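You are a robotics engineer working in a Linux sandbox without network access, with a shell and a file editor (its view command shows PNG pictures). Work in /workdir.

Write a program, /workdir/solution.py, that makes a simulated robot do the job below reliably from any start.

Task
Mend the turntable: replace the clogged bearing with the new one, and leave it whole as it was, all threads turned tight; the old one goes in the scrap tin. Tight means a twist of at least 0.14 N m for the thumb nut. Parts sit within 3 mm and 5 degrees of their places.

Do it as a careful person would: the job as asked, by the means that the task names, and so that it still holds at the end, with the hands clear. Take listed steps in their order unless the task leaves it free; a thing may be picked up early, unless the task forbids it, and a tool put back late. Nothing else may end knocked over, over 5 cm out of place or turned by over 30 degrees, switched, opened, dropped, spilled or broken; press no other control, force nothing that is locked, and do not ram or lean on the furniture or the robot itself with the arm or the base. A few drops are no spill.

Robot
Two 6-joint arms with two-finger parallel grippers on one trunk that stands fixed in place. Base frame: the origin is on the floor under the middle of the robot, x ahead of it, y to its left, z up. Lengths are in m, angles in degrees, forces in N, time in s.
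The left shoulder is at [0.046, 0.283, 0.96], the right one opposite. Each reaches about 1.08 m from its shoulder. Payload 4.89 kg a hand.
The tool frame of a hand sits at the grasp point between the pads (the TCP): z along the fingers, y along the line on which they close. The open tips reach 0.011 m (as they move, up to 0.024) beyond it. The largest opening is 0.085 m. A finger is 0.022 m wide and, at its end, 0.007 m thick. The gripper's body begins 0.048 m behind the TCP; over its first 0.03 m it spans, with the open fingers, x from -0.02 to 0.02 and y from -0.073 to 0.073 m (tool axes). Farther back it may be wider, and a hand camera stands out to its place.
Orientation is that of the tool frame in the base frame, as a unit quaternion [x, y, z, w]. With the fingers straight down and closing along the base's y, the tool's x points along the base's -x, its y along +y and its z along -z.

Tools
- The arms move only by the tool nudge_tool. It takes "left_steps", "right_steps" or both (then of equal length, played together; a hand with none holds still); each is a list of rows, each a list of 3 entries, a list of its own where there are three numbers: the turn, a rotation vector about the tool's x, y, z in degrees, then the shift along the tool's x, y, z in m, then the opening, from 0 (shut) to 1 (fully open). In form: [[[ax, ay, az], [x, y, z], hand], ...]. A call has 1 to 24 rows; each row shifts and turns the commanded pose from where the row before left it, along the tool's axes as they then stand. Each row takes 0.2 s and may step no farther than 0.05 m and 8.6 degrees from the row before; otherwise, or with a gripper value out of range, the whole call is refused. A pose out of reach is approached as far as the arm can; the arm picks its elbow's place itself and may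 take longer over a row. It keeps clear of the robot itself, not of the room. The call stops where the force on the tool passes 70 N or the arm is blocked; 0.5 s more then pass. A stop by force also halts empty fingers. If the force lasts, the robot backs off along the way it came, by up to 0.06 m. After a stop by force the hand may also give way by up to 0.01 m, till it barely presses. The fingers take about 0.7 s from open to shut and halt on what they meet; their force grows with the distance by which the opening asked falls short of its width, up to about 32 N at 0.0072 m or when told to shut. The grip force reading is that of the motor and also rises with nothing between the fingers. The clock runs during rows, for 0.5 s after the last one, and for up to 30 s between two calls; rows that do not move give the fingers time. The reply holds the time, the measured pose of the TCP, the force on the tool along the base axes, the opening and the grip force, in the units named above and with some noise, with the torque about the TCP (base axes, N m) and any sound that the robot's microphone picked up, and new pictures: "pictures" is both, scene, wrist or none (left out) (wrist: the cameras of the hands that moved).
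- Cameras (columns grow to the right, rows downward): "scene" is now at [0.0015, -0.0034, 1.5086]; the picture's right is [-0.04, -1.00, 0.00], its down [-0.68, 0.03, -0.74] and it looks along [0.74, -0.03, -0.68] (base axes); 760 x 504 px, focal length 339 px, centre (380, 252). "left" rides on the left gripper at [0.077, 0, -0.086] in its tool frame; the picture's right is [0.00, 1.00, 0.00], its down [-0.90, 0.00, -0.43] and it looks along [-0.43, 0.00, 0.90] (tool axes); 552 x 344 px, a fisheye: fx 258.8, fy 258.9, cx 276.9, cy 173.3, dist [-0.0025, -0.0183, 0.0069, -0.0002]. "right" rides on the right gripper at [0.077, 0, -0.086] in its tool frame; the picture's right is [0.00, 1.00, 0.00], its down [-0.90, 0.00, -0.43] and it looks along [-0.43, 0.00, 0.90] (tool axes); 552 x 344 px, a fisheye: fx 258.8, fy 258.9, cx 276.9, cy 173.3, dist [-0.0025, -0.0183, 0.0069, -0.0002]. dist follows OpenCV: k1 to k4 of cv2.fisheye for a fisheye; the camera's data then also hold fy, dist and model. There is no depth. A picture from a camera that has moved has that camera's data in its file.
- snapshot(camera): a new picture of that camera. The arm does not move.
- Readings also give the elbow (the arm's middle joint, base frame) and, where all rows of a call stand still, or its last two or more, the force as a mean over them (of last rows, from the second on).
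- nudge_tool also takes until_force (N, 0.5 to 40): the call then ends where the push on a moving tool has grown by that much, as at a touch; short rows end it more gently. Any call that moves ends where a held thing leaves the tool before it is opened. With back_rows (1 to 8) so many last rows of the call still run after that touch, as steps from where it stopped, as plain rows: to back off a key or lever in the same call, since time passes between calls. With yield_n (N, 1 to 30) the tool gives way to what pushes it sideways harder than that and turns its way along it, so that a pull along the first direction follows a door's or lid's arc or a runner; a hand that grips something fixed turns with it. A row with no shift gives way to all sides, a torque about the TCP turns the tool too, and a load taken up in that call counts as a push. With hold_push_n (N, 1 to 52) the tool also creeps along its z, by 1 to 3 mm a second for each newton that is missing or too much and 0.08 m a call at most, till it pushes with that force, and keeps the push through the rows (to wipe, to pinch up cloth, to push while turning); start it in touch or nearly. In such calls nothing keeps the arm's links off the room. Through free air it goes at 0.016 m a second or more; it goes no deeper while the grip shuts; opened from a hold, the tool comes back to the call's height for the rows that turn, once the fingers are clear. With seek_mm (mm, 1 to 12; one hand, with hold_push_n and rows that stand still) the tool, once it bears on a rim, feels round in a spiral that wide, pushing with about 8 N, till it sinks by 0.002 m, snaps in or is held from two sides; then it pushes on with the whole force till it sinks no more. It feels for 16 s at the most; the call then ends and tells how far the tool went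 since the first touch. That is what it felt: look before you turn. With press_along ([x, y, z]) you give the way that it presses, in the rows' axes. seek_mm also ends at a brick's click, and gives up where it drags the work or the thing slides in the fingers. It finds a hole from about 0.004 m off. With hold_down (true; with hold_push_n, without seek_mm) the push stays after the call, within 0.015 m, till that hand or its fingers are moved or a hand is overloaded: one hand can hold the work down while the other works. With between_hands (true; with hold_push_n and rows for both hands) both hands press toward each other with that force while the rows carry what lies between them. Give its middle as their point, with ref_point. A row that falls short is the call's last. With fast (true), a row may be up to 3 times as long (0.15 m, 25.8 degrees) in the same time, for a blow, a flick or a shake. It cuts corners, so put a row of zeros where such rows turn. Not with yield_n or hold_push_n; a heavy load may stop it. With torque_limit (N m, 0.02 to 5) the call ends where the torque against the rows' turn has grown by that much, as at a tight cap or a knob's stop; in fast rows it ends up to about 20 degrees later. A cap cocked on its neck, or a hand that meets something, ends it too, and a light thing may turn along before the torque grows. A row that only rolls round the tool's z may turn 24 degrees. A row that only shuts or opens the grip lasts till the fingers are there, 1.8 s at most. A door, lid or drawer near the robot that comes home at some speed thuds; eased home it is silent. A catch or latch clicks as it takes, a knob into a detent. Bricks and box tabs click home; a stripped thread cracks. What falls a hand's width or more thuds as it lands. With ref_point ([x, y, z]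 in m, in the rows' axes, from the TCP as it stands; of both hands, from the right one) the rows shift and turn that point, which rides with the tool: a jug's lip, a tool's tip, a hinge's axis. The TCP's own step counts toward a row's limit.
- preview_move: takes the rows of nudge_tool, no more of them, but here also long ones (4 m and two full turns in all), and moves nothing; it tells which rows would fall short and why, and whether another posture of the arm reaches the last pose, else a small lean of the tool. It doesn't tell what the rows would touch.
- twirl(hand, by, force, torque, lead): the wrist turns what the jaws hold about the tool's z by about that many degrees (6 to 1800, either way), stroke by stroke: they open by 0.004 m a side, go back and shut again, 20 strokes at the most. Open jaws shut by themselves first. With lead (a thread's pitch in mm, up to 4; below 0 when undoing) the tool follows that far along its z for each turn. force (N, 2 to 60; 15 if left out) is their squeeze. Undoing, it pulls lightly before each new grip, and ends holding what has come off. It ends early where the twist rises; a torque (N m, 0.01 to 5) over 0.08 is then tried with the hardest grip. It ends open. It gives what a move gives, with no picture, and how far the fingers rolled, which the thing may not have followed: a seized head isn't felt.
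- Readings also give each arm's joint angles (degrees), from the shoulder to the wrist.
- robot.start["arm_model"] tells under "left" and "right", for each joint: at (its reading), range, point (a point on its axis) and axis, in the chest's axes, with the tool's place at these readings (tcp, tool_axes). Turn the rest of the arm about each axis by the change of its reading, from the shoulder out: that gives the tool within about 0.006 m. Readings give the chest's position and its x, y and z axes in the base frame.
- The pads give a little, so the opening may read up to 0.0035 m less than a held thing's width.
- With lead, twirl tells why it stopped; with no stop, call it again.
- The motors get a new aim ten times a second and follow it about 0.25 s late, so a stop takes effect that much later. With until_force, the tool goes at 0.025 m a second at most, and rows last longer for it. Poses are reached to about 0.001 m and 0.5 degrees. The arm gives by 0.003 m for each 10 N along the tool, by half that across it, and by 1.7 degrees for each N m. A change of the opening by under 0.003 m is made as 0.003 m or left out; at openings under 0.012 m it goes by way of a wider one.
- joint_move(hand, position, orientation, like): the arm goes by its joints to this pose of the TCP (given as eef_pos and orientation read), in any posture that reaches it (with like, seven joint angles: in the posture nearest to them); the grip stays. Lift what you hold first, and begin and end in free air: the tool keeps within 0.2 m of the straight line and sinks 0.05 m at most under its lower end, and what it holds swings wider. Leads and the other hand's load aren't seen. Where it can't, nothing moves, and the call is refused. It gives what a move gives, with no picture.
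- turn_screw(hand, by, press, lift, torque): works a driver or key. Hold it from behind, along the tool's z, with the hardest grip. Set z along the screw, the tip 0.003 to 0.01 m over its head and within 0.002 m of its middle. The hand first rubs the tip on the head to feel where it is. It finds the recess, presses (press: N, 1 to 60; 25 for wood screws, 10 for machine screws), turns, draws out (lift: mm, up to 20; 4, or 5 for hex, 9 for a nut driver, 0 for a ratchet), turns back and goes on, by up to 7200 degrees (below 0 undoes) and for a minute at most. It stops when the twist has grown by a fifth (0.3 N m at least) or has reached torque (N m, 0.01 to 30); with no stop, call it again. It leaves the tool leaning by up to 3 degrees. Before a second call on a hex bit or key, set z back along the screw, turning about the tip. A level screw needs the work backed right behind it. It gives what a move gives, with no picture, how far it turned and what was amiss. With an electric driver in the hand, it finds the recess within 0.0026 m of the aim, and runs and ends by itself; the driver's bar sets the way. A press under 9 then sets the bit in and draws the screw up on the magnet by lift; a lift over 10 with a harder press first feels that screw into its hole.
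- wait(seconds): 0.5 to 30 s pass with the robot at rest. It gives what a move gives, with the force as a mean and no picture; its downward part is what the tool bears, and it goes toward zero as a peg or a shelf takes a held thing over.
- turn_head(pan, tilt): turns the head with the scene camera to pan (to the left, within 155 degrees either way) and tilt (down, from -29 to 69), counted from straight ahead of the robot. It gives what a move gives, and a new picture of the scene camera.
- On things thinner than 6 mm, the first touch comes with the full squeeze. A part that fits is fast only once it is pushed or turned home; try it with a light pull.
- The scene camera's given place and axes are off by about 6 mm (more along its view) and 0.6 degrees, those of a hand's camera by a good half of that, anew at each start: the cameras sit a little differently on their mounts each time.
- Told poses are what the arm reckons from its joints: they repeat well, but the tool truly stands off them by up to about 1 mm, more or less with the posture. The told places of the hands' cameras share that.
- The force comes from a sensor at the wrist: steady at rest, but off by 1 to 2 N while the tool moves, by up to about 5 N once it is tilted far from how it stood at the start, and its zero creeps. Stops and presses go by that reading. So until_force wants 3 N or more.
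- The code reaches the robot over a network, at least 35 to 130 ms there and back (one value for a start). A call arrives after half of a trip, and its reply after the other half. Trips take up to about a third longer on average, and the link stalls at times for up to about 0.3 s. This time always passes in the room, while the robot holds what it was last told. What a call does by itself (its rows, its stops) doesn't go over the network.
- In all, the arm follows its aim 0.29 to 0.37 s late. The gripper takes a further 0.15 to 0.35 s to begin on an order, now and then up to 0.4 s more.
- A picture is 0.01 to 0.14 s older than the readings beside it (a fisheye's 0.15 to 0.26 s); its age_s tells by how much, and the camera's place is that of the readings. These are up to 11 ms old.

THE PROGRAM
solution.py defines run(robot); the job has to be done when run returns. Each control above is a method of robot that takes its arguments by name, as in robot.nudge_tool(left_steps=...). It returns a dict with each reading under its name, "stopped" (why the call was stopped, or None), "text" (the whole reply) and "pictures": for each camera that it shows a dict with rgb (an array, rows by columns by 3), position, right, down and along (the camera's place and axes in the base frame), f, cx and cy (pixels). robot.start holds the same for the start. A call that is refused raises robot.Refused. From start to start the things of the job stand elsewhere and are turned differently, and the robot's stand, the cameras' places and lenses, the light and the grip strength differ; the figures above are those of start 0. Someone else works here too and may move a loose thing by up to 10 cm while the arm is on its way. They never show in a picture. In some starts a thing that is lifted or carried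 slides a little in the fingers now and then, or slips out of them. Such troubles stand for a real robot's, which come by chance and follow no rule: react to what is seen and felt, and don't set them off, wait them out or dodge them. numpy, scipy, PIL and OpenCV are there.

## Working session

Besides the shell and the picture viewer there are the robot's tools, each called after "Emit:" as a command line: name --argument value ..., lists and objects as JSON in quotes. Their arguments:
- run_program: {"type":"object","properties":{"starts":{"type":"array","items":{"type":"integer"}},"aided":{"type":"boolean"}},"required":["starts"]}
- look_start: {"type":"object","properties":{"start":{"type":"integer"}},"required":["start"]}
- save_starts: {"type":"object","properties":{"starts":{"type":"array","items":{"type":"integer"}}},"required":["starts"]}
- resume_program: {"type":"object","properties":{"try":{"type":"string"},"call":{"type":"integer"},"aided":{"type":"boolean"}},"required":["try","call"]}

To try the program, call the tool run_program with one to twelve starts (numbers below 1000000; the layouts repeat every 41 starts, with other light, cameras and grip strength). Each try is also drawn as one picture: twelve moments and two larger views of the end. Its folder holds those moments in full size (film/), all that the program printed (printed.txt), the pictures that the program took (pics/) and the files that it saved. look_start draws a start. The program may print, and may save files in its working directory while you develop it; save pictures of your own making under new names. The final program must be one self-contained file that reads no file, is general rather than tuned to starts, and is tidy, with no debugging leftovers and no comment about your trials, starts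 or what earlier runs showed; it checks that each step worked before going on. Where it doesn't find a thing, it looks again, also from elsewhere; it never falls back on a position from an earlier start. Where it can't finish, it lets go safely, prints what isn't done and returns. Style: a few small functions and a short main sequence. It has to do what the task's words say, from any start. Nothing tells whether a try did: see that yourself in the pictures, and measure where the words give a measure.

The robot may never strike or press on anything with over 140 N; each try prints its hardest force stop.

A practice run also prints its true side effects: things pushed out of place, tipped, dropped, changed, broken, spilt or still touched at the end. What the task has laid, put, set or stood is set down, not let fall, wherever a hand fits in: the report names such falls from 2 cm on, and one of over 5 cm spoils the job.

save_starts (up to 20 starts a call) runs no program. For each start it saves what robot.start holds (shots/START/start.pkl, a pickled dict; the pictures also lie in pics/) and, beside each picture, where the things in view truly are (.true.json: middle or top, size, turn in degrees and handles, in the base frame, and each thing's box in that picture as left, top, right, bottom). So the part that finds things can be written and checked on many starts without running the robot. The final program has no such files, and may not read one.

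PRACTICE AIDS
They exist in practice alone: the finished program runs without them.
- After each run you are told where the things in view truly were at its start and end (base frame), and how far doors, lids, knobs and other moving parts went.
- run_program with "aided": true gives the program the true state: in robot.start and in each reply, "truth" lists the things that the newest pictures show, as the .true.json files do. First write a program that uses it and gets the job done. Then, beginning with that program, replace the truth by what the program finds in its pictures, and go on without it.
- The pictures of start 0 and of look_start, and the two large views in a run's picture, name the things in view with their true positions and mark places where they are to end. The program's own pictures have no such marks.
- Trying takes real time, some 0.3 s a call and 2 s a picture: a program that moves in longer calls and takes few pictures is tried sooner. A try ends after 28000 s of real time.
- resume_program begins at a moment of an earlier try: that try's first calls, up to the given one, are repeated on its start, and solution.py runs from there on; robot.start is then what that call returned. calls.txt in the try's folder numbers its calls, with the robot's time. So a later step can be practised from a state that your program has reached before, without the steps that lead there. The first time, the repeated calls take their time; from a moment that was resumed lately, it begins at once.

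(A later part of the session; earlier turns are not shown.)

```bash
cd /workdir; ls; ls dev runs; cat dev/lib0.py; cat dev/v0.py
```

```text
dev
pics
runs
shots
solution.py
start0
tools_list.py
dev:
aided1.py
lib0.py
logm.py
mont.py
sh.sh
t1.py
v0.py

runs:
002_start1
003_start0
004_start0
005_start0
006_start0
006_start1
007_start0
008_start0
009_start0
010_start2
010_start3
010_start4
010_start5
010_start6
010_start7
010_start8
010_start9
011_start10
011_start11
011_start12
012_start13
012_start14
012_start15
012_start16
012_start17
012_start18
012_start19
012_start43
012_start47
012_start50
import numpy as np, cv2, pickle, time
from scipy.spatial.transform import Rotation as Rot
np.set_printoptions(suppress=True, precision=4)
DOWN = Rot.from_quat([0, 1, 0, 0])
def ori(yaw=0, pitch=0):
    return Rot.from_euler('z', yaw, degrees=True) * Rot.from_euler('y', -pitch, degrees=True) * DOWN

class Arm:
    def __init__(s, robot, side):
        s.robot, s.side, s.r = robot, side, robot.start
        s.grip = min(1, s.r[side + '_gripper_width'] / 0.085)
        s.cp, s.cR = s.p, s.R
    @property
    def p(s): return np.array(s.r[s.side + '_eef_pos'], float)
    @property
    def R(s): return Rot.from_quat(s.r[s.side + '_orientation'])
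    @property
    def F(s): return np.array(s.r.get(s.side + '_mean force', s.r[s.side + '_ft_force']), float)
    @property
    def T(s): return np.array(s.r[s.side + '_torque'], float)
    @property
    def w(s): return s.r[s.side + '_gripper_width']
    def show(s, tag=''):
        print(tag, 't', s.r['clock'], 'p', s.p, 'eul', np.round((s.R*DOWN.inv()).as_euler('xyz', degrees=True),2), 'F', s.F, 'T', s.T, 'w', s.w, 'g', s.r[s.side+'_finger_force'], 'stop', s.r['stopped'], s.extra())
    def extra(s):
        return [l for l in s.r['text'].split('\n') if not l.startswith(('left_','right_','chest','head','clock','left joints','right joints','stopped'))]
    def rows(s, rows, **kw):
        s.r = s.robot.nudge_tool(**{s.side + '_steps': rows}, **kw)
        for a, d, g in rows:
            s.cp = s.cp + s.cR.apply(d); s.cR = s.cR * Rot.from_rotvec(a, degrees=True)
        if s.r['stopped'] or set(kw) & {'yield_n','hold_push_n'}: s.sync()
        return s.r
    def sync(s):
        s.cp, s.cR = s.p, s.R
    def plan(s, p, R, step=0.04, turn=8.0):
        p0, R0 = s.cp, s.cR
        rv = (R0.inv() * R).as_rotvec()
        n = max(1, int(np.ceil(max(np.linalg.norm(p - p0) / step, np.degrees(np.linalg.norm(rv)) / turn))))
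        out = []
        for i in range(n):
            Ri = R0 * Rot.from_rotvec(rv * i / n)
            out.append([np.degrees(rv / n).tolist(), Ri.inv().apply((p - p0) / n).tolist(), s.grip])
        return out
    def move(s, p=None, R=None, grip=None, step=0.04, turn=8.0, **kw):
        if grip is not None: s.grip = grip
        p = s.cp if p is None else np.array(p, float)
        R = s.cR if R is None else R
        rows = s.plan(p, R, step, turn)
        for i in range(0, len(rows), 24):
            s.rows(rows[i:i + 24], **kw)
            if s.r['stopped']: break
        return s.r
    def hand(s, grip, **kw):
        s.grip = grip
        return s.rows([[[0, 0, 0], [0, 0, 0], grip]], **kw)
    def wait(s, t=0.5):
        s.r = s.robot.wait(seconds=t); return s.r
    def snap(s, cam=None):
        cam = cam or s.side
        r = s.robot.snapshot(camera=cam)
        s.last = r
        return r['pictures'][cam]
def truth(r):
    return {t['name']: t for t in r.get('truth', [])}
def tr(r, *names):
    for n,t in truth(r).items():
        if (not names and 'leaf' not in n and 'board' not in n) or any(k in n for k in names): print('    ', n, t.get('centre', t.get('top')), t['size'], t['yaw'], t.get('tilt'), t.get('foot_top_z'))
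LOG=[]
def look(A, tag, *names):
    pic = A.snap()
    LOG.append(dict(tag=tag, side=A.side, pic=pic, p=A.p, q=A.R.as_quat(), w=A.w, truth=truth(A.last), j=A.r[A.side+'_joint angles']))
    pickle.dump(LOG, open('log.pkl','wb'))
    if names: print(tag); tr(A.last, *names)
def tip(w):
    return np.interp(w,[0.009,0.031,0.0424,0.0593,0.0853],[0.0239,0.0231,0.0218,0.0188,0.0106])
def roll(A, deg, dz, **kw):
    n=int(np.ceil(abs(deg)/23.9))
    return A.rows([[[0,0,deg/n],[0,0,dz/n],A.grip]]*n, **kw)
import numpy as np, cv2, pickle
from scipy.spatial.transform import Rotation as Rot
from scipy.optimize import least_squares
np.set_printoptions(suppress=True, precision=4, linewidth=200)
def samp(img, uv):
    uv=np.asarray(uv,np.float32)
    return cv2.remap(img, uv[...,0], uv[...,1], cv2.INTER_LINEAR, borderMode=cv2.BORDER_REPLICATE)
class View:
    def __init__(s,pic,fix=np.zeros(6)):
        s.pic=pic; s.img=cv2.GaussianBlur(pic['rgb'].astype(np.float32),(0,0),0.7); s.set(fix)
    def set(s,fix):
        A=np.array([s.pic[k] for k in('right','down','along')]).T
        s.pos=s.pic['position']+A@fix[:3]; s.A=A@Rot.from_rotvec(fix[3:]).as_matrix(); return s
    def px(s,P):
        c=(P-s.pos)@s.A; r=np.hypot(c[...,0],c[...,1])+1e-12; t=np.arctan2(r,c[...,2]); k=s.pic['dist']
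        d=t*(1+t**2*(k[0]+t**2*(k[1]+t**2*(k[2]+t**2*k[3]))))/r
        return np.stack([s.pic['f']*d*c[...,0]+s.pic['cx'], s.pic['fy']*d*c[...,1]+s.pic['cy']],-1)
PROF={
 'foot':[(66,0),(66,10),(30,22),(30,30),(6,30),(6,92),(4,94),(4,104)],
 'bearing':[(21,0),(21,12)],
 'cover':[(26,0),(26,13)],
 'plate':[(70,0),(70,8),(20,8),(20,30)],
 'chuck':[(35,0),(35,4),(28,16),(28,39)],
 'nut':[(16,0),(16,14)]}
MARK={'foot':[],'bearing':[(7,12,0)],'cover':[(7,13,0)],'plate':[(7,30,0),(40,8,1),(50,8,1),(60,8,1)],'chuck':[(7,39,0)],'nut':[(4,14,0)]}
SEAT={'foot':0,'bearing':.030,'cover':.032,'plate':.045,'chuck':.053,'nut':.094}
def outline(name,eye):
    """rows: circle id, r, z, phi, line"""
    p=np.array([(0,0)]+PROF[name]+[(0,PROF[name][-1][1])])/1e3; out=[]
    for i in range(1,len(p)-1):
        a,b=p[i]-p[i-1],p[i+1]-p[i]
        if a[0]*b[1]-a[1]*b[0]<=0: continue
        phi=np.linspace(0,2*np.pi,int(np.clip(p[i,0]*3500,24,160)),endpoint=False)
        v=np.stack([eye[0]*np.cos(phi)+eye[1]*np.sin(phi)-p[i,0],np.full_like(phi,eye[2]-p[i,1])],1)
        ok=(v@[a[1],-a[0]])*(v@[b[1],-b[0]])<0
        out+=[(i-1,*p[i],f,0) for f in phi[ok]]
    for k,(r,z,l) in enumerate(MARK[name]):
        out+=[(20+k,r/1e3,z/1e3,f,l) for f in np.linspace(0,2*np.pi,int(np.clip(r*3.5,24,100)),endpoint=False)]
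    return np.array(out)
def pts(o,c,R=np.eye(3),dphi=0):
    return c+np.stack([o[:,1]*np.cos(o[:,3]+dphi),o[:,1]*np.sin(o[:,3]+dphi),o[:,2]],1)@R.T
def hidden(P,eye,solids):
    d=eye-P; d/=np.linalg.norm(d,axis=1)[:,None]
    Q=P[:,None]+d[:,None]*np.arange(0.001,0.1,0.0015)[None,:,None]; h=np.zeros(len(P),bool)
    for n,c in solids:
        p=np.array(PROF[n])/1e3; q=Q-c
        h|=(np.hypot(q[...,0],q[...,1])<np.interp(q[...,2],p[:,1]+np.arange(len(p))*1e-7,p[:,0],0,0)-0.0002).any(1)
    return h
def seek(v,P,P2,line,rng):
    uv=v.px(P); t=v.px(P2)-uv; n=np.stack([t[:,1],-t[:,0]],1); n/=np.linalg.norm(n,axis=1)[:,None]
    s=np.arange(-rng-1.5,rng+1.51,0.5); I=samp(v.img,uv[:,None]+n[:,None]*s[None,:,None])
    g=np.linalg.norm(I[:,4:]-I[:,:-4],axis=2)
    ridge=np.maximum((I[:,4:]+I[:,:-4]-2*I[:,2:-2]).mean(2),0)*2
    g=np.where(line[:,None]>0,ridge,g); s=s[2:-2]
    w=g[:,1:-1]*np.exp(-0.5*(s[1:-1]/rng)**2)*((g[:,1:-1]>=g[:,:-2])&(g[:,1:-1]>=g[:,2:]))
    k=w.argmax(1)+1; i=np.arange(len(k)); a,b,c=g[i,k-1],g[i,k],g[i,k+1]
    off=s[k]+0.25*np.clip((a-c)/np.minimum(a-2*b+c,-1e-6),-1,1)
    wt=np.clip((b-5)/25,0,1)*(w.max(1)>0)*(uv[:,0]>3)*(uv[:,0]<548)*(uv[:,1]>3)*(uv[:,1]<340)
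    return uv+n*off[:,None],n,wt
def calibrate(pics,c0,rngs=(12,6,3,2,2)):
    views=[View(p) for p in pics]; x=np.zeros(13); names=['plate','chuck','nut']
    cen=lambda x,n: c0+x[6:9]+[0,0,SEAT[n]]+(np.r_[x[9:11],0] if n=='plate' else np.r_[x[11:13],0] if n=='chuck' else 0)
    for rng in rngs:
        obs=[]
        for v in views:
            v.set(x[:6])
            for n in names:
                c=cen(x,n); o=outline(n,v.pos-c); o=o[~hidden(pts(o,c),v.pos,[(m,cen(x,m)) for m in names])]
                if rng>4: o=o[(o[:,0]<20)]
                obs.append((v,n,o,*seek(v,pts(o,c),pts(o,c,dphi=1e-3),o[:,4],rng)))
        def res(x):
            for v in views: v.set(x[:6])
            return np.concatenate([((v.px(pts(o,cen(x,n)))-uv)*nn).sum(1)*w for v,n,o,uv,nn,w in obs]+[x[:3]/0.005,x[3:6]/0.01,x[9:]/0.001])
        r=least_squares(res,x,loss='cauchy',f_scale=rng/5,x_scale=1e-3); x=r.x
    res(x)
    return x,obs,np.median(np.abs(r.fun[r.fun!=0]))
```

```bash
cd /workdir; cat dev/aided1.py; cat dev/t1.py; cat dev/logm.py; sed -n '/^def run/,$p' solution.py
```

```text
import sys
PARTS = {'thumb nut':(0.032,0.014,0.094,0.003),'cork chuck':(0.056,0.039,0.053,0.018),'ringed plate':(0.040,0.030,0.045,0.011),
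         'dust cover':(0.052,0.013,0.032,0.005),'clogged bearing':(0.042,0.012,0.030,0.0057),'new bearing':(0.042,0.012,0.030,0.0057)}
Z0=0.75
class Slip(Exception): pass
def run(robot):
    sys.stdout=open('out.txt','w',buffering=1)
    try: job(robot)
    except Slip:
        print('SLIP')
        for s in ('left','right'):
            A=ARMS[s]; A.wait(2); look(A,'slip',''); 
        A=ARMS['left']; A.move([*A.cp[:2],0.92],grip=1); look(A,'slip','')
ARMS={}
def job(robot):
    K = truth(robot.start); c = np.array(K['thumb nut']['centre'][:2])
    P = lambda dx,dy,z: np.array([c[0]+dx,c[1]+dy,z])
    L = Arm(robot, 'left'); Rr = Arm(robot, 'right'); ARMS.update(left=L,right=Rr)
    def see(A,tag,*n):
        look(A,tag,*n); K.update(truth(A.last)); return truth(A.last)
    def chk(A,tag):
        A.show(tag)
        if A.w<0.02 or 'left the' in str(A.r['stopped']): raise Slip
    def carry(A,tag,*a,**k):
        A.move(*a,**k)
        if A.r['stopped'] or A.w<0.02: chk(A,tag)
    def pick(A,name,high):
        w,h,seat,t=PARTS[name]; g=min(1,(w+0.022)/0.085)
        for k in range(3):
            xy=K[name]['centre'][:2]; z=K[name]['foot_top_z'][0]+t+tip(w)
            A.move([*A.cp[:2],max(A.cp[2],high)],grip=g); A.move([*xy,A.cp[2]]); A.move([*xy,max(z+0.045, 0.885 if z>0.8 else 0)])
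            see(A,'hover '+name,name)
            if np.hypot(*(np.array(K[name]['centre'][:2])-xy))>0.002: print('MOVED',name); continue
            A.move([*xy,z],step=0.015); see(A,'around '+name)
            if np.hypot(*(np.array(K[name]['centre'][:2])-xy))>0.002: print('MOVED LATE',name); continue
            break
        A.hand(0); chk(A,'grip '+name)
        return z-K[name]['foot_top_z'][0]
    def put(A,name,xy,hang,zs=Z0):
        carry(A,'over',[*xy,A.cp[2]]); carry(A,'down',[*xy,zs+hang+(0.02 if 'plate' in name else 0.005)])
        A.move([*xy,zs+hang-0.004], step=0.003, until_force=4); chk(A,'put '+name)
        A.hand(min(1,(PARTS[name][0]+0.016)/0.085)); A.move(A.cp+[0,0,0.045]); see(A,'parked '+name,name)
    def off(name,xy):
        hang=pick(L,name,0.89)
        L.move(L.cp+[0,0,0.006],step=0.0003); chk(L,'slow'); see(Rr,'side '+name,'plate','cover','clog')
        carry(L,'lift',P(0,0,Z0+0.104+0.006+hang+(0.015 if 'plate' in name else 0.002)),step=0.012); see(Rr,'side up '+name,'plate','cover','clog'); see(L,'held '+name)
        put(L,name,xy,hang)
    def on(name):
        w,h,seat,t=PARTS[name]
        hang=pick(L,name,0.85)
        carry(L,'lift',L.cp+[0,0,0.012],step=0.004); see(L,'held '+name,name)
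        top=Z0+0.104+0.006+hang+(0.013 if 'plate' in name else 0)
        carry(L,'up',[*L.cp[:2],top]); f=np.array(K['turntable foot']['centre'][:2])
        carry(L,'over',[*f,top]); L.wait(); see(L,'above '+name,name,'foot'); see(Rr,'side above '+name); chk(L,'above')
        if 'nut' in name: return
        L.move([*f,Z0+seat+hang-0.003],step=0.004,until_force=5); chk(L,'seat %.4f'%(Z0+seat+hang))
        L.hand(min(1,(w+0.016)/0.085)); L.move([*f,0.89]); see(L,'on '+name,name,'foot')
    Rr.move(P(-0.16,-0.16,1.0), ori(25,0)); see(Rr,'over'); Rr.move(P(-0.14,-0.27,0.92), ori(65,60)); Rr.move(P(-0.13,-0.26,0.85))
    L.move(P(-0.12,0.12,1.0), ori(-20,0)); see(L,'over')
    L.move(P(-0.04,0.02,0.95), ori(-20,20)); see(L,'cal')
    L.move(P(0,0,0.90), ori(-20,0)); see(L,'cal')
    j=L.r['left_joint angles'][6]
    roll(L,j-160,0); see(L,'cal'); roll(L,107,0); see(L,'cal'); roll(L,213,0); see(L,'cal')
    L.move(P(0,0,0.870), grip=0.5)
    for k in range(9):
        L.hand(0); roll(L,-320,-0.00111); chk(L,'turned')
        if k>=5:
            p0=L.cp.copy()
            L.move(p0+[0,0,0.005], step=0.001, until_force=4); L.show('pull')
            if not L.r['stopped']: break
            L.move(p0)
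        L.hand(0.5); roll(L,320,0)
    carry(L,'up',P(0,0,0.888)); roll(L,160-j,0); chk(L,'back'); L.move(None, ori(-20,0)); see(L,'held nut','nut')
    put(L,'thumb nut',P(-0.14,0.09,0)[:2],0.027)
    off('cork chuck',P(-0.13,0,0)[:2])
    off('ringed plate',P(-0.105,-0.135,0)[:2])
    L.move([*L.cp[:2],0.89]); L.move(P(0,0,0.89)); s=see(L,'stack','')
    stuck=K['ringed plate']['foot_top_z'][0]>0.755
    if not stuck: off('dust cover',P(0.03,0.115,0)[:2] if K['new bearing']['centre'][1]-c[1]>0.2 else P(-0.14,0.17,0)[:2])
    L.move([*L.cp[:2],0.89]); L.move(P(0,0,0.89)); s=see(L,'stack','')
    if 'clogged bearing' not in s or s['clogged bearing']['centre'][2]<0.78: print('BEARING GONE'); return
    off('clogged bearing',P(0.02,-0.118,0)[:2] if c[1]>0.02 and c[0]<0.84 else P(-0.01,0.11,0)[:2])
    L.move([*L.cp[:2],0.89]); L.move(P(0,0,0.89)); see(L,'bare')
    on('new bearing')
    if not stuck: on('dust cover')
    on('ringed plate'); on('cork chuck'); on('thumb nut')
    roll(L,-(160-j),0); chk(L,'wound')
    L.move(L.cp-[0,0,0.012],step=0.002,until_force=3); chk(L,'on stud'); see(Rr,'side nut','nut')
    L.move(L.cp-[0,0,0.001])
    for k in range(10):
        if k: L.hand(0.5); roll(L,-(j7+160) if False else -back,0); L.hand(0)
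        a=L.r['left_joint angles'][6]
        roll(L,320,0.00111,torque_limit=0.2); L.show('screw'); back=a-L.r['left_joint angles'][6]; print('   turned',back)
        stop=L.r['stopped']
        see(Rr,'side nut','nut','foot')
        if stop: break
    L.wait(); L.show('end'); L.hand(0.5); L.wait(); L.show('open')
    L.r=robot.twirl(hand='left',by=30,torque=0.2); L.show('twirl'); L.sync(); L.grip=0.6
    L.move(P(0,0,0.92)); see(L,'final','')
import sys; sys.path.insert(0,'dev'); from v0 import *
FIX={}
for s in (2,3,4,5,6,7,8,9):
    L=pickle.load(open(f'runs/010_start{s}/log.pkl','rb'))
    c=np.array([*L[2]['truth']['thumb nut']['centre'][:2],0.75])
    pics=[e['pic'] for e in L if e['tag']=='cal']
    x,obs,m=calibrate(pics,c); print(s,np.round(x*1e3,2),round(m,3)); FIX[s]=x
    if s==5:
        ims=[]
        for v in dict.fromkeys(o[0] for o in obs):
            im=cv2.resize(v.pic['rgb'][:,:,::-1],None,fx=3,fy=3,interpolation=cv2.INTER_CUBIC)
            for vv,n,o,uv,nn,w in obs:
                if vv is v:
                    for p,ww in zip(uv,w):
                        if ww>0.1: cv2.circle(im,tuple(int(a) for a in (p+.5)*3),1,(0,255,0),-1)
            ims.append(im[60:760,500:1160][::-1,::-1])
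        cv2.imwrite('/tmp/a.png',np.hstack(ims[:2]))
        d={}
        for v,n,o,uv,nn,w in obs:
            c1=c+x[6:9]+[0,0,SEAT[n]]+(np.r_[x[9:11],0] if n=='plate' else np.r_[x[11:13],0] if n=='chuck' else 0)
            e=((uv-v.px(pts(o,c1)))*nn).sum(1)
            for i,ee,ww in zip(o[:,0],e,w):
                if ww>.3: d.setdefault((n,int(i)),[]).append(ee)
        for k,e in d.items(): print('   ',k,len(e),np.round(np.percentile(e,[25,50,75]),2))
pickle.dump(FIX,open('/tmp/fix.pkl','wb'))
import sys,pickle,cv2,numpy as np
# logm.py run cols scale idx...
L=pickle.load(open(sys.argv[1]+'/log.pkl','rb'))
if len(sys.argv)==2:
    print([(i,e['tag']) for i,e in enumerate(L)]); sys.exit()
cols,sc=int(sys.argv[2]),float(sys.argv[3]); ims=[]
for i in map(int,sys.argv[4:]):
    im=L[i]['pic']['rgb'][::-1,::-1,::-1]
    if im.shape[0]==344: im=im[:,76:-76]
    im=cv2.resize(im,None,fx=sc,fy=sc,interpolation=cv2.INTER_CUBIC)
    cv2.putText(im,f"{i} {L[i]['tag']}",(5,18),0,0.6,(0,255,255),2); ims.append(im)
while len(ims)%cols: ims.append(np.zeros_like(ims[0]))
cv2.imwrite('/tmp/a.png',np.vstack([np.hstack(ims[i:i+cols]) for i in range(0,len(ims),cols)]))
def run(robot):
    sys.stdout=open('out.txt','w',buffering=1)
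    K = truth(robot.start); c = np.array(K['thumb nut']['centre'][:2])
    P = lambda dx,dy,z: np.array([c[0]+dx,c[1]+dy,z])
    L = Arm(robot, 'left'); Rr = Arm(robot, 'right')
    def see(A,tag):
        A.rows([[[0,0,0],[0,0,0],A.grip]]); look(A,tag); K.update(truth(A.last))
    L.move([0.76,0.15,1.02], ori(-10,8)); see(L,'survey')
    L.move(P(-0.03,0.01,0.88), ori(-20,30)); see(L,'cal')
    L.move(P(-0.01,0.0,0.95), ori(-20,0)); see(L,'cal')
    L.move(P(0,0,0.89), ori(-20,0)); see(L,'cal')
    L.hand(0); L.move(P(0,0,0.875),step=0.002,until_force=3); L.show('touch'); L.move(P(0,0,0.89),grip=1)
    j=L.r['left_joint angles'][6]
    roll(L,j-160,0); see(L,'cal'); roll(L,80,0); see(L,'cal'); roll(L,160,0); see(L,'cal'); roll(L,80,0); see(L,'cal')
    roll(L,-160-j,0)
    b=np.array(K['new bearing']['centre'][:2])
    L.move([*b,0.89]); see(L,'bearing'); L.move([*b,0.82]); see(L,'bearing'); L.move([*b,0.78]); see(L,'bearing')
    L.move([*b,0.9])
    Rr.move([0.76,-0.2,1.0], ori(10,8)); see(Rr,'survey')
    Rr.move(P(-0.01,-0.24,0.87), ori(10,0)); see(Rr,'tin')
```

```bash
cd /workdir; python3 - <<'E'
import pickle,cv2,numpy as np
ims=[]
for s in (13,14,15,16,17,18,19,43,47,50):
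    L=pickle.load(open(f'runs/012_start{s}/log.pkl','rb'))
    ims.append(L[0]['pic']['rgb'][::-1,::-1,::-1])
ims=ims[:9]
cv2.imwrite('/tmp/a.png',np.vstack([np.hstack(ims[i:i+3]) for i in range(0,9,3)]))
print([e['tag'] for e in L]); print(L[0]['truth']); print({k:v for k,v in L[0]['pic'].items() if k!='rgb'})
E
cat runs/012_start*/out.txt
```

```text
['survey', 'cal', 'cal', 'cal', 'cal', 'cal', 'cal', 'cal', 'bearing', 'bearing', 'bearing', 'survey', 'tin']
{'new bearing': {'name': 'new bearing', 'centre': [0.885, 0.192, 0.756], 'size': [0.042, 0.042, 0.012], 'yaw': 76.0, 'tilt': 0, 'foot_top_z': [0.75, 0.762]}, 'ringed plate': {'name': 'ringed plate', 'centre': [0.815, 0.05, 0.81], 'size': [0.14, 0.14, 0.03], 'yaw': -90.0, 'tilt': 0, 'foot_top_z': [0.795, 0.825]}, 'cork chuck': {'name': 'cork chuck', 'centre': [0.815, 0.05, 0.822], 'size': [0.07, 0.07, 0.039], 'yaw': -90.0, 'tilt': 0, 'foot_top_z': [0.803, 0.842]}, 'thumb nut': {'name': 'thumb nut', 'centre': [0.815, 0.05, 0.851], 'size': [0.032, 0.032, 0.014], 'yaw': -90.0, 'tilt': 0, 'foot_top_z': [0.844, 0.858]}, 'scrap tin': {'name': 'scrap tin', 'centre': [0.835, -0.19, 0.762], 'size': [0.11, 0.09, 0.024], 'yaw': -90.0, 'tilt': 0, 'foot_top_z': [0.75, 0.774]}, 'turntable foot': {'name': 'turntable foot', 'centre': [0.815, 0.05, 0.802], 'size': [0.132, 0.132, 0.104], 'yaw': -90.0, 'tilt': 0, 'foot_top_z': [0.75, 0.854]}, 'repair ware board': {'name': 'repair ware board', 'centre': [0.795, 0.05, 0.745], 'size': [0.74, 0.33, 0.01], 'yaw': -90.0, 'tilt': 0, 'foot_top_z': [0.74, 0.75]}, 'turntable leaflet': {'name': 'turntable leaflet', 'centre': [1.125, 0.06, 0.873], 'size': [0.42, 0.193, 0.265], 'yaw': -86.0, 'tilt': 0, 'foot_top_z': [0.74, 1.005]}}
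{'position': array([0.6746, 0.1659, 1.0946]), 'right': array([0.1721, 0.9851, 0.0016]), 'down': array([ 0.8231, -0.1447,  0.5492]), 'along': array([ 0.5412, -0.0931, -0.8357]), 'f': 258.8, 'cx': 276.9, 'cy': 173.3, 'fy': 258.9, 'dist': array([-0.0025, -0.0183,  0.0069, -0.0002]), 'model': 'fisheye', 'age_s': 0.177}
touch t 14.2 p [0.8146 0.0005 0.8811] eul [ -0.02   0.11 -20.04] F [-0.1 -0.7  1.5] T [ 0.13 -0.02  0.01] w 0.0 g 33.0 stop stopped in row 7 (left hand): the force on the tool changed by as much as was asked; the commanded pose now lies on the row's line, as far along as the tool got []
touch t 16.0 p [0.815  0.0502 0.881 ] eul [  0.11   0.02 -19.7 ] F [0.3 0.5 0.8] T [-0.05  0.04  0.  ] w 0.0 g 29.6 stop stopped in row 7 (left hand): the force on the tool changed by as much as was asked; the commanded pose now lies on the row's line, as far along as the tool got []
touch t 13.9 p [0.8153 0.1003 0.8821] eul [  0.02  -0.11 -20.17] F [-0.8  0.   1.1] T [ 0.02 -0.09  0.01] w 0.0 g 29.5 stop stopped in row 7 (left hand): the force on the tool changed by as much as was asked; the commanded pose now lies on the row's line, as far along as the tool got []
touch t 14.3 p [0.8148 0.1    0.8809] eul [ -0.11  -0.02 -20.04] F [ 0.2  0.2 -0.2] T [-0.02  0.07  0.01] w 0.0 g 27.5 stop stopped in row 8 (left hand): the force on the tool changed by as much as was asked; the commanded pose now lies on the row's line, as far along as the tool got []
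touch t 14.8 p [0.8647 0.0997 0.8812] eul [ -0.21  -0.15 -20.04] F [0.3 1.1 0.8] T [-0.17  0.02  0.02] w 0.0 g 31.6 stop stopped in row 7 (left hand): the force on the tool changed by as much as was asked; the commanded pose now lies on the row's line, as far along as the tool got []
touch t 14.2 p [ 0.8152 -0.0504  0.8818] eul [  0.     0.   -20.04] F [ 0.4 -0.1  1.1] T [0.   0.07 0.01] w 0.0 g 27.1 stop stopped in row 7 (left hand): the force on the tool changed by as much as was asked; the commanded pose now lies on the row's line, as far along as the tool got []
touch t 15.3 p [0.8147 0.0503 0.8819] eul [ -0.13   0.09 -20.04] F [-0.3  0.2  1.1] T [ 0.   -0.05  0.  ] w 0.0 g 26.8 stop stopped in row 6 (left hand): the force on the tool changed by as much as was asked; the commanded pose now lies on the row's line, as far along as the tool got []
touch t 15.0 p [0.8657 0.0504 0.8822] eul [ -0.36   0.05 -19.92] F [0.1 0.3 0.8] T [-0.05 -0.02  0.02] w 0.0 g 17.5 stop stopped in row 7 (left hand): the force on the tool changed by as much as was asked; the commanded pose now lies on the row's line, as far along as the tool got []
touch t 14.4 p [0.8653 0.0506 0.8802] eul [ -0.07  -0.25 -20.28] F [-0.1 -0.3  1.4] T [ 0.03 -0.02  0.  ] w 0.0 g 34.3 stop stopped in row 8 (left hand): the force on the tool changed by as much as was asked; the commanded pose now lies on the row's line, as far along as the tool got []
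touch t 15.4 p [0.8152 0.0506 0.8822] eul [ -0.21  -0.15 -19.81] F [0.  0.9 1.3] T [-0.06 -0.02 -0.01] w 0.0 g 28.1 stop stopped in row 7 (left hand): the force on the tool changed by as much as was asked; the commanded pose now lies on the row's line, as far along as the tool got []
```

View /tmp/a.png

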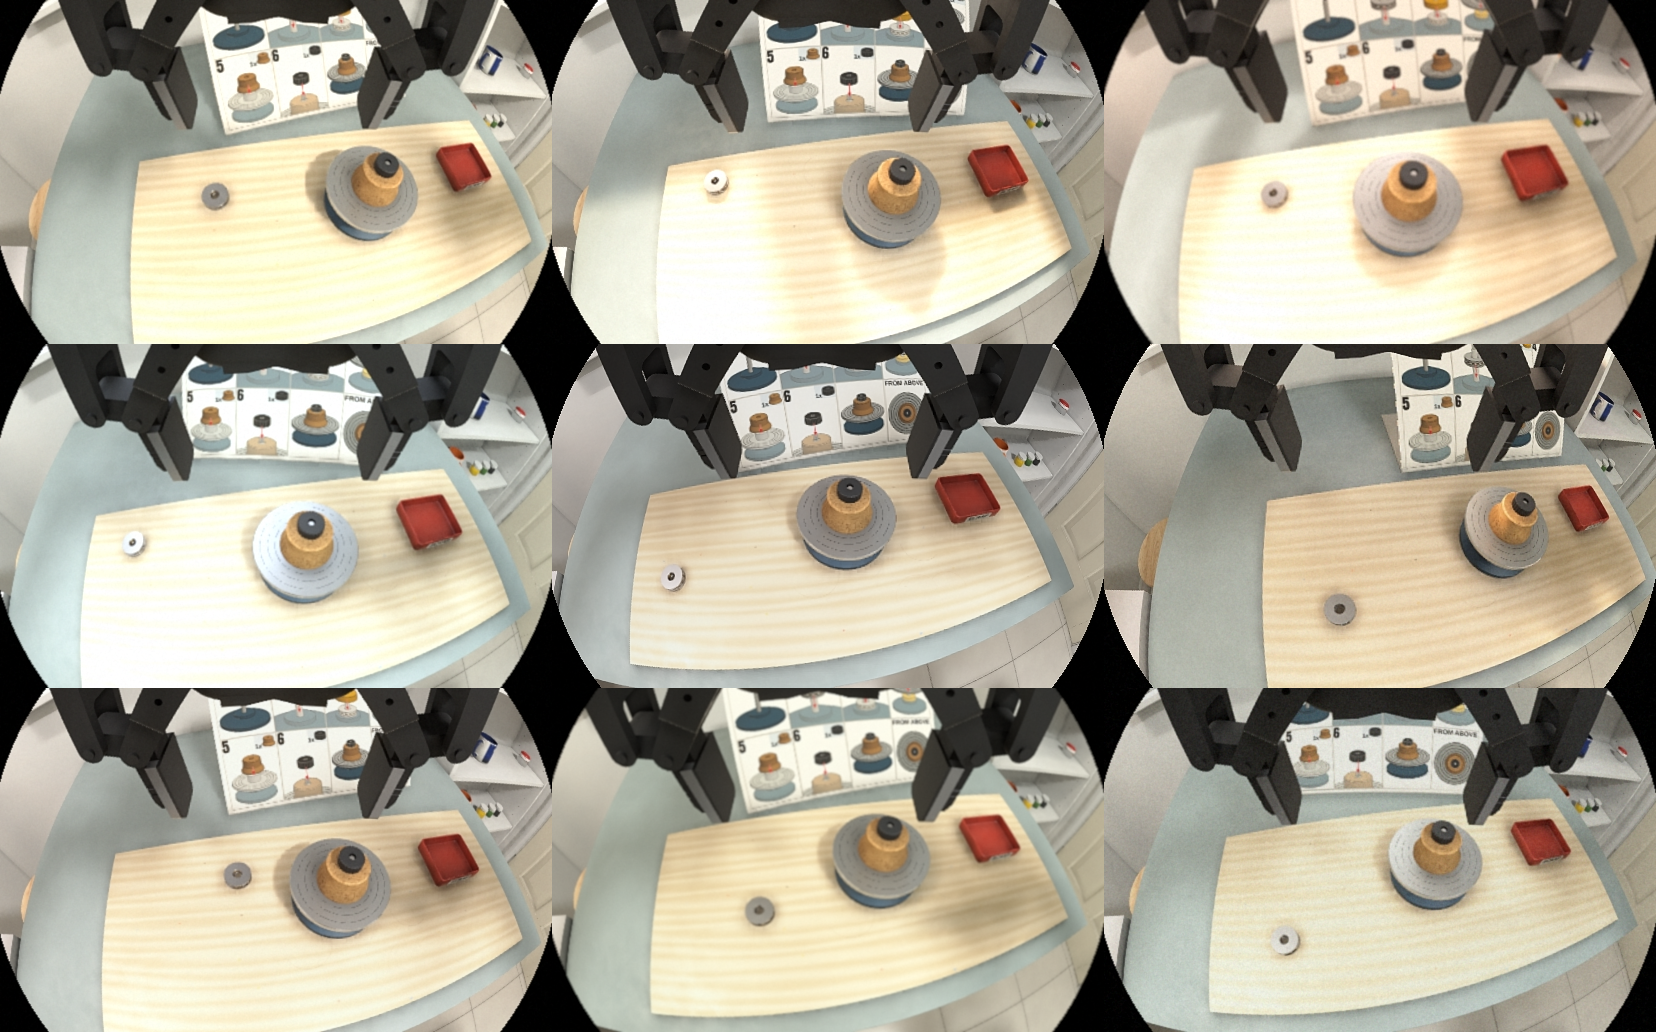

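```bash
cd /workdir; python3 dev/logm.py runs/012_start16 4 1 1 2 3 4 5 6 7 8 9 10 11 12; python3 - <<'E'
import pickle
for s in (13,14,15,16,17,18,19,43,47,50):
    L=pickle.load(open(f'/workdir/runs/012_start{s}/log.pkl','rb'))
    print(s,[ (e['tag'][:3], e['truth'].get('new bearing',{}).get('centre')) for e in L if 'new bearing' in e['truth']][::2], L[0]['pic']['f'],L[0]['pic']['cx'],L[0]['pic']['cy'],L[0]['pic']['dist'])
E
```

```text
13 [('sur', [0.862, 0.226, 0.756]), ('cal', [0.862, 0.226, 0.756]), ('cal', [0.862, 0.226, 0.756]), ('cal', [0.862, 0.226, 0.756]), ('bea', [0.862, 0.226, 0.756]), ('bea', [0.862, 0.226, 0.756]), ('tin', [0.862, 0.226, 0.756])] 258.8 276.9 173.3 [-0.0025 -0.0183  0.0069 -0.0002]
14 [('sur', [0.902, 0.311, 0.756]), ('cal', [0.902, 0.311, 0.756]), ('cal', [0.902, 0.311, 0.756]), ('cal', [0.902, 0.311, 0.756]), ('bea', [0.902, 0.311, 0.756]), ('bea', [0.902, 0.311, 0.756]), ('tin', [0.902, 0.311, 0.756])] 258.8 276.9 173.3 [-0.0025 -0.0183  0.0069 -0.0002]
15 [('sur', [0.874, 0.289, 0.756]), ('cal', [0.874, 0.289, 0.756]), ('cal', [0.874, 0.289, 0.756]), ('cal', [0.874, 0.289, 0.756]), ('bea', [0.874, 0.289, 0.756]), ('bea', [0.874, 0.289, 0.756]), ('tin', [0.874, 0.289, 0.756])] 258.8 276.9 173.3 [-0.0025 -0.0183  0.0069 -0.0002]
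16 [('sur', [0.881, 0.366, 0.756]), ('cal', [0.881, 0.366, 0.756]), ('cal', [0.881, 0.366, 0.756]), ('cal', [0.881, 0.366, 0.756]), ('bea', [0.881, 0.366, 0.756]), ('bea', [0.827, 0.392, 0.756]), ('tin', [0.827, 0.392, 0.756])] 258.8 276.9 173.3 [-0.0025 -0.0183  0.0069 -0.0002]
17 [('sur', [0.821, 0.379, 0.756]), ('cal', [0.821, 0.379, 0.756]), ('cal', [0.821, 0.379, 0.756]), ('cal', [0.821, 0.379, 0.756]), ('bea', [0.821, 0.379, 0.756]), ('bea', [0.821, 0.379, 0.756]), ('tin', [0.821, 0.379, 0.756])] 258.8 276.9 173.3 [-0.0025 -0.0183  0.0069 -0.0002]
18 [('sur', [0.753, 0.206, 0.756]), ('cal', [0.753, 0.206, 0.756]), ('cal', [0.753, 0.206, 0.756]), ('cal', [0.753, 0.206, 0.756]), ('bea', [0.753, 0.206, 0.756]), ('bea', [0.753, 0.206, 0.756]), ('tin', [0.753, 0.206, 0.756])] 258.8 276.9 173.3 [-0.0025 -0.0183  0.0069 -0.0002]
19 [('sur', [0.873, 0.188, 0.756]), ('cal', [0.873, 0.188, 0.756]), ('cal', [0.873, 0.188, 0.756]), ('cal', [0.873, 0.188, 0.756]), ('bea', [0.873, 0.188, 0.756]), ('bea', [0.873, 0.188, 0.756]), ('tin', [0.873, 0.188, 0.756])] 258.8 276.9 173.3 [-0.0025 -0.0183  0.0069 -0.0002]
43 [('sur', [0.824, 0.232, 0.756]), ('cal', [0.824, 0.232, 0.756]), ('cal', [0.824, 0.232, 0.756]), ('cal', [0.824, 0.232, 0.756]), ('bea', [0.824, 0.232, 0.756]), ('bea', [0.824, 0.232, 0.756]), ('tin', [0.824, 0.232, 0.756])] 258.8 276.9 173.3 [-0.0025 -0.0183  0.0069 -0.0002]
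47 [('sur', [0.786, 0.283, 0.756]), ('cal', [0.786, 0.283, 0.756]), ('cal', [0.786, 0.283, 0.756]), ('cal', [0.786, 0.283, 0.756]), ('bea', [0.786, 0.283, 0.756]), ('bea', [0.786, 0.283, 0.756]), ('tin', [0.786, 0.283, 0.756])] 258.8 276.9 173.3 [-0.0025 -0.0183  0.0069 -0.0002]
50 [('sur', [0.885, 0.192, 0.756]), ('cal', [0.885, 0.192, 0.756]), ('cal', [0.885, 0.192, 0.756]), ('cal', [0.885, 0.192, 0.756]), ('bea', [0.885, 0.192, 0.756]), ('bea', [0.885, 0.192, 0.756]), ('tin', [0.885, 0.192, 0.756])] 258.8 276.9 173.3 [-0.0025 -0.0183  0.0069 -0.0002]
```

View /tmp/a.png

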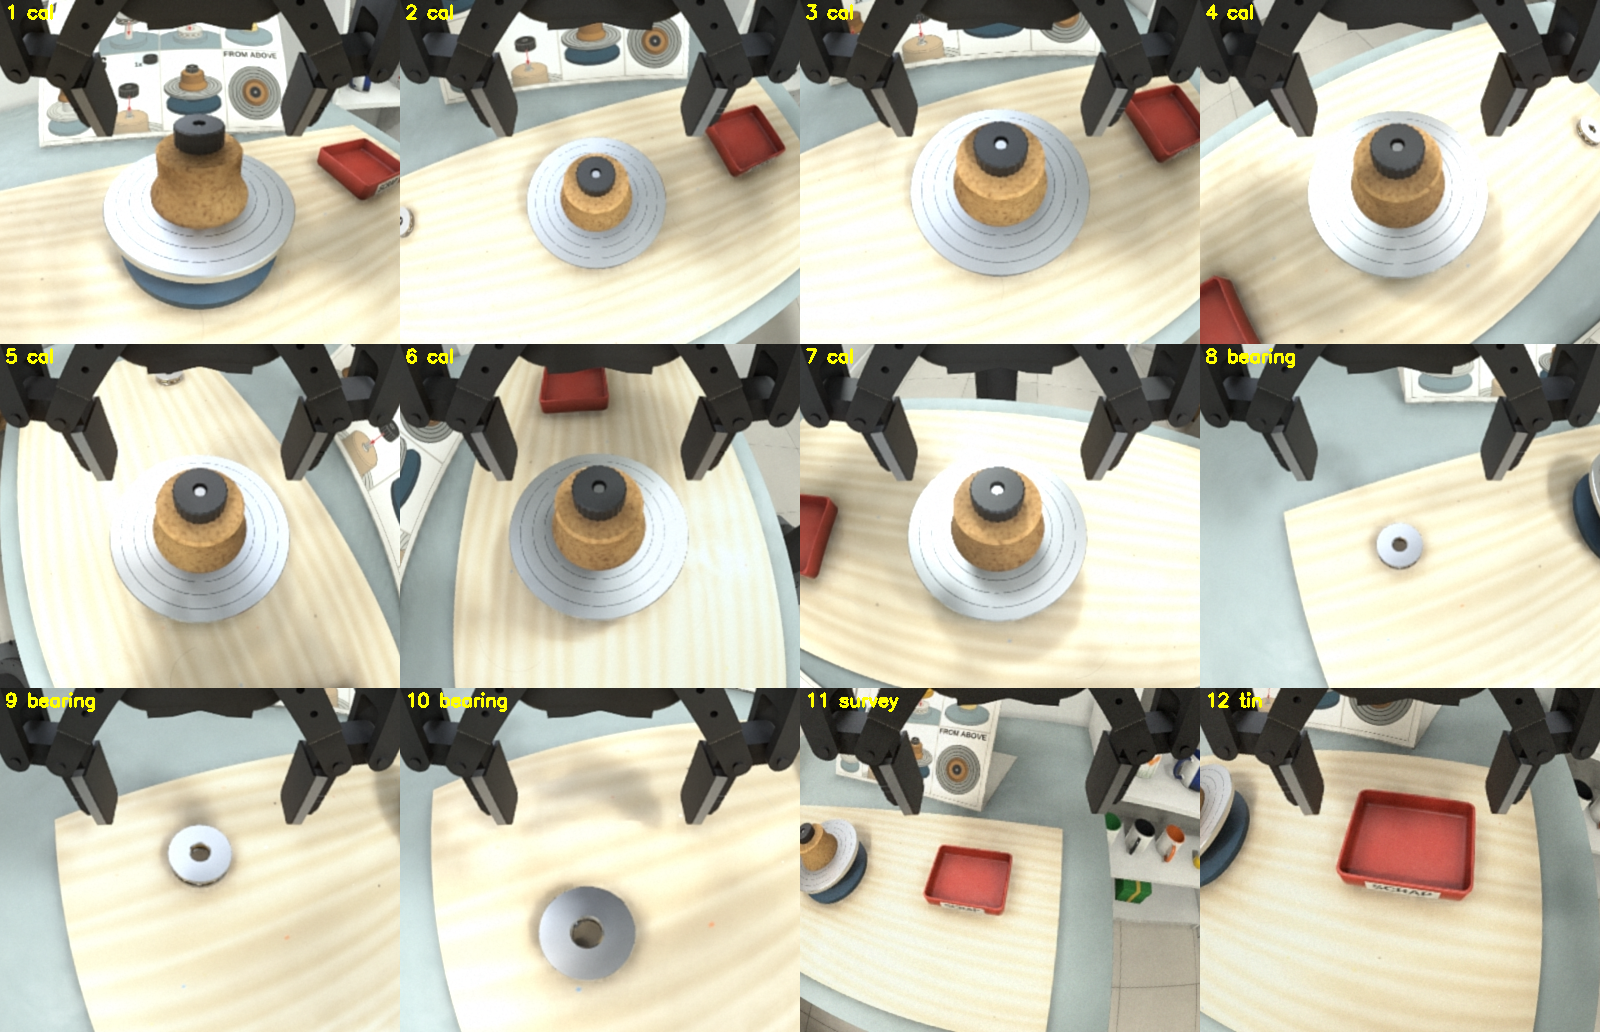

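```bash
cd /workdir; python3 - <<'E'
import pickle,cv2,numpy as np
ims=[]
for s,i in ((13,1),(13,3),(17,1),(19,3)):
    L=pickle.load(open(f'runs/012_start{s}/log.pkl','rb'))
    im=L[i]['pic']['rgb'][::-1,::-1,::-1][100:320,166:386]
    ims.append(cv2.resize(im,None,fx=3.5,fy=3.5,interpolation=cv2.INTER_CUBIC))
cv2.imwrite('/tmp/a.png',np.vstack([np.hstack(ims[:2]),np.hstack(ims[2:])]))
E
```

```text
(no output)
```

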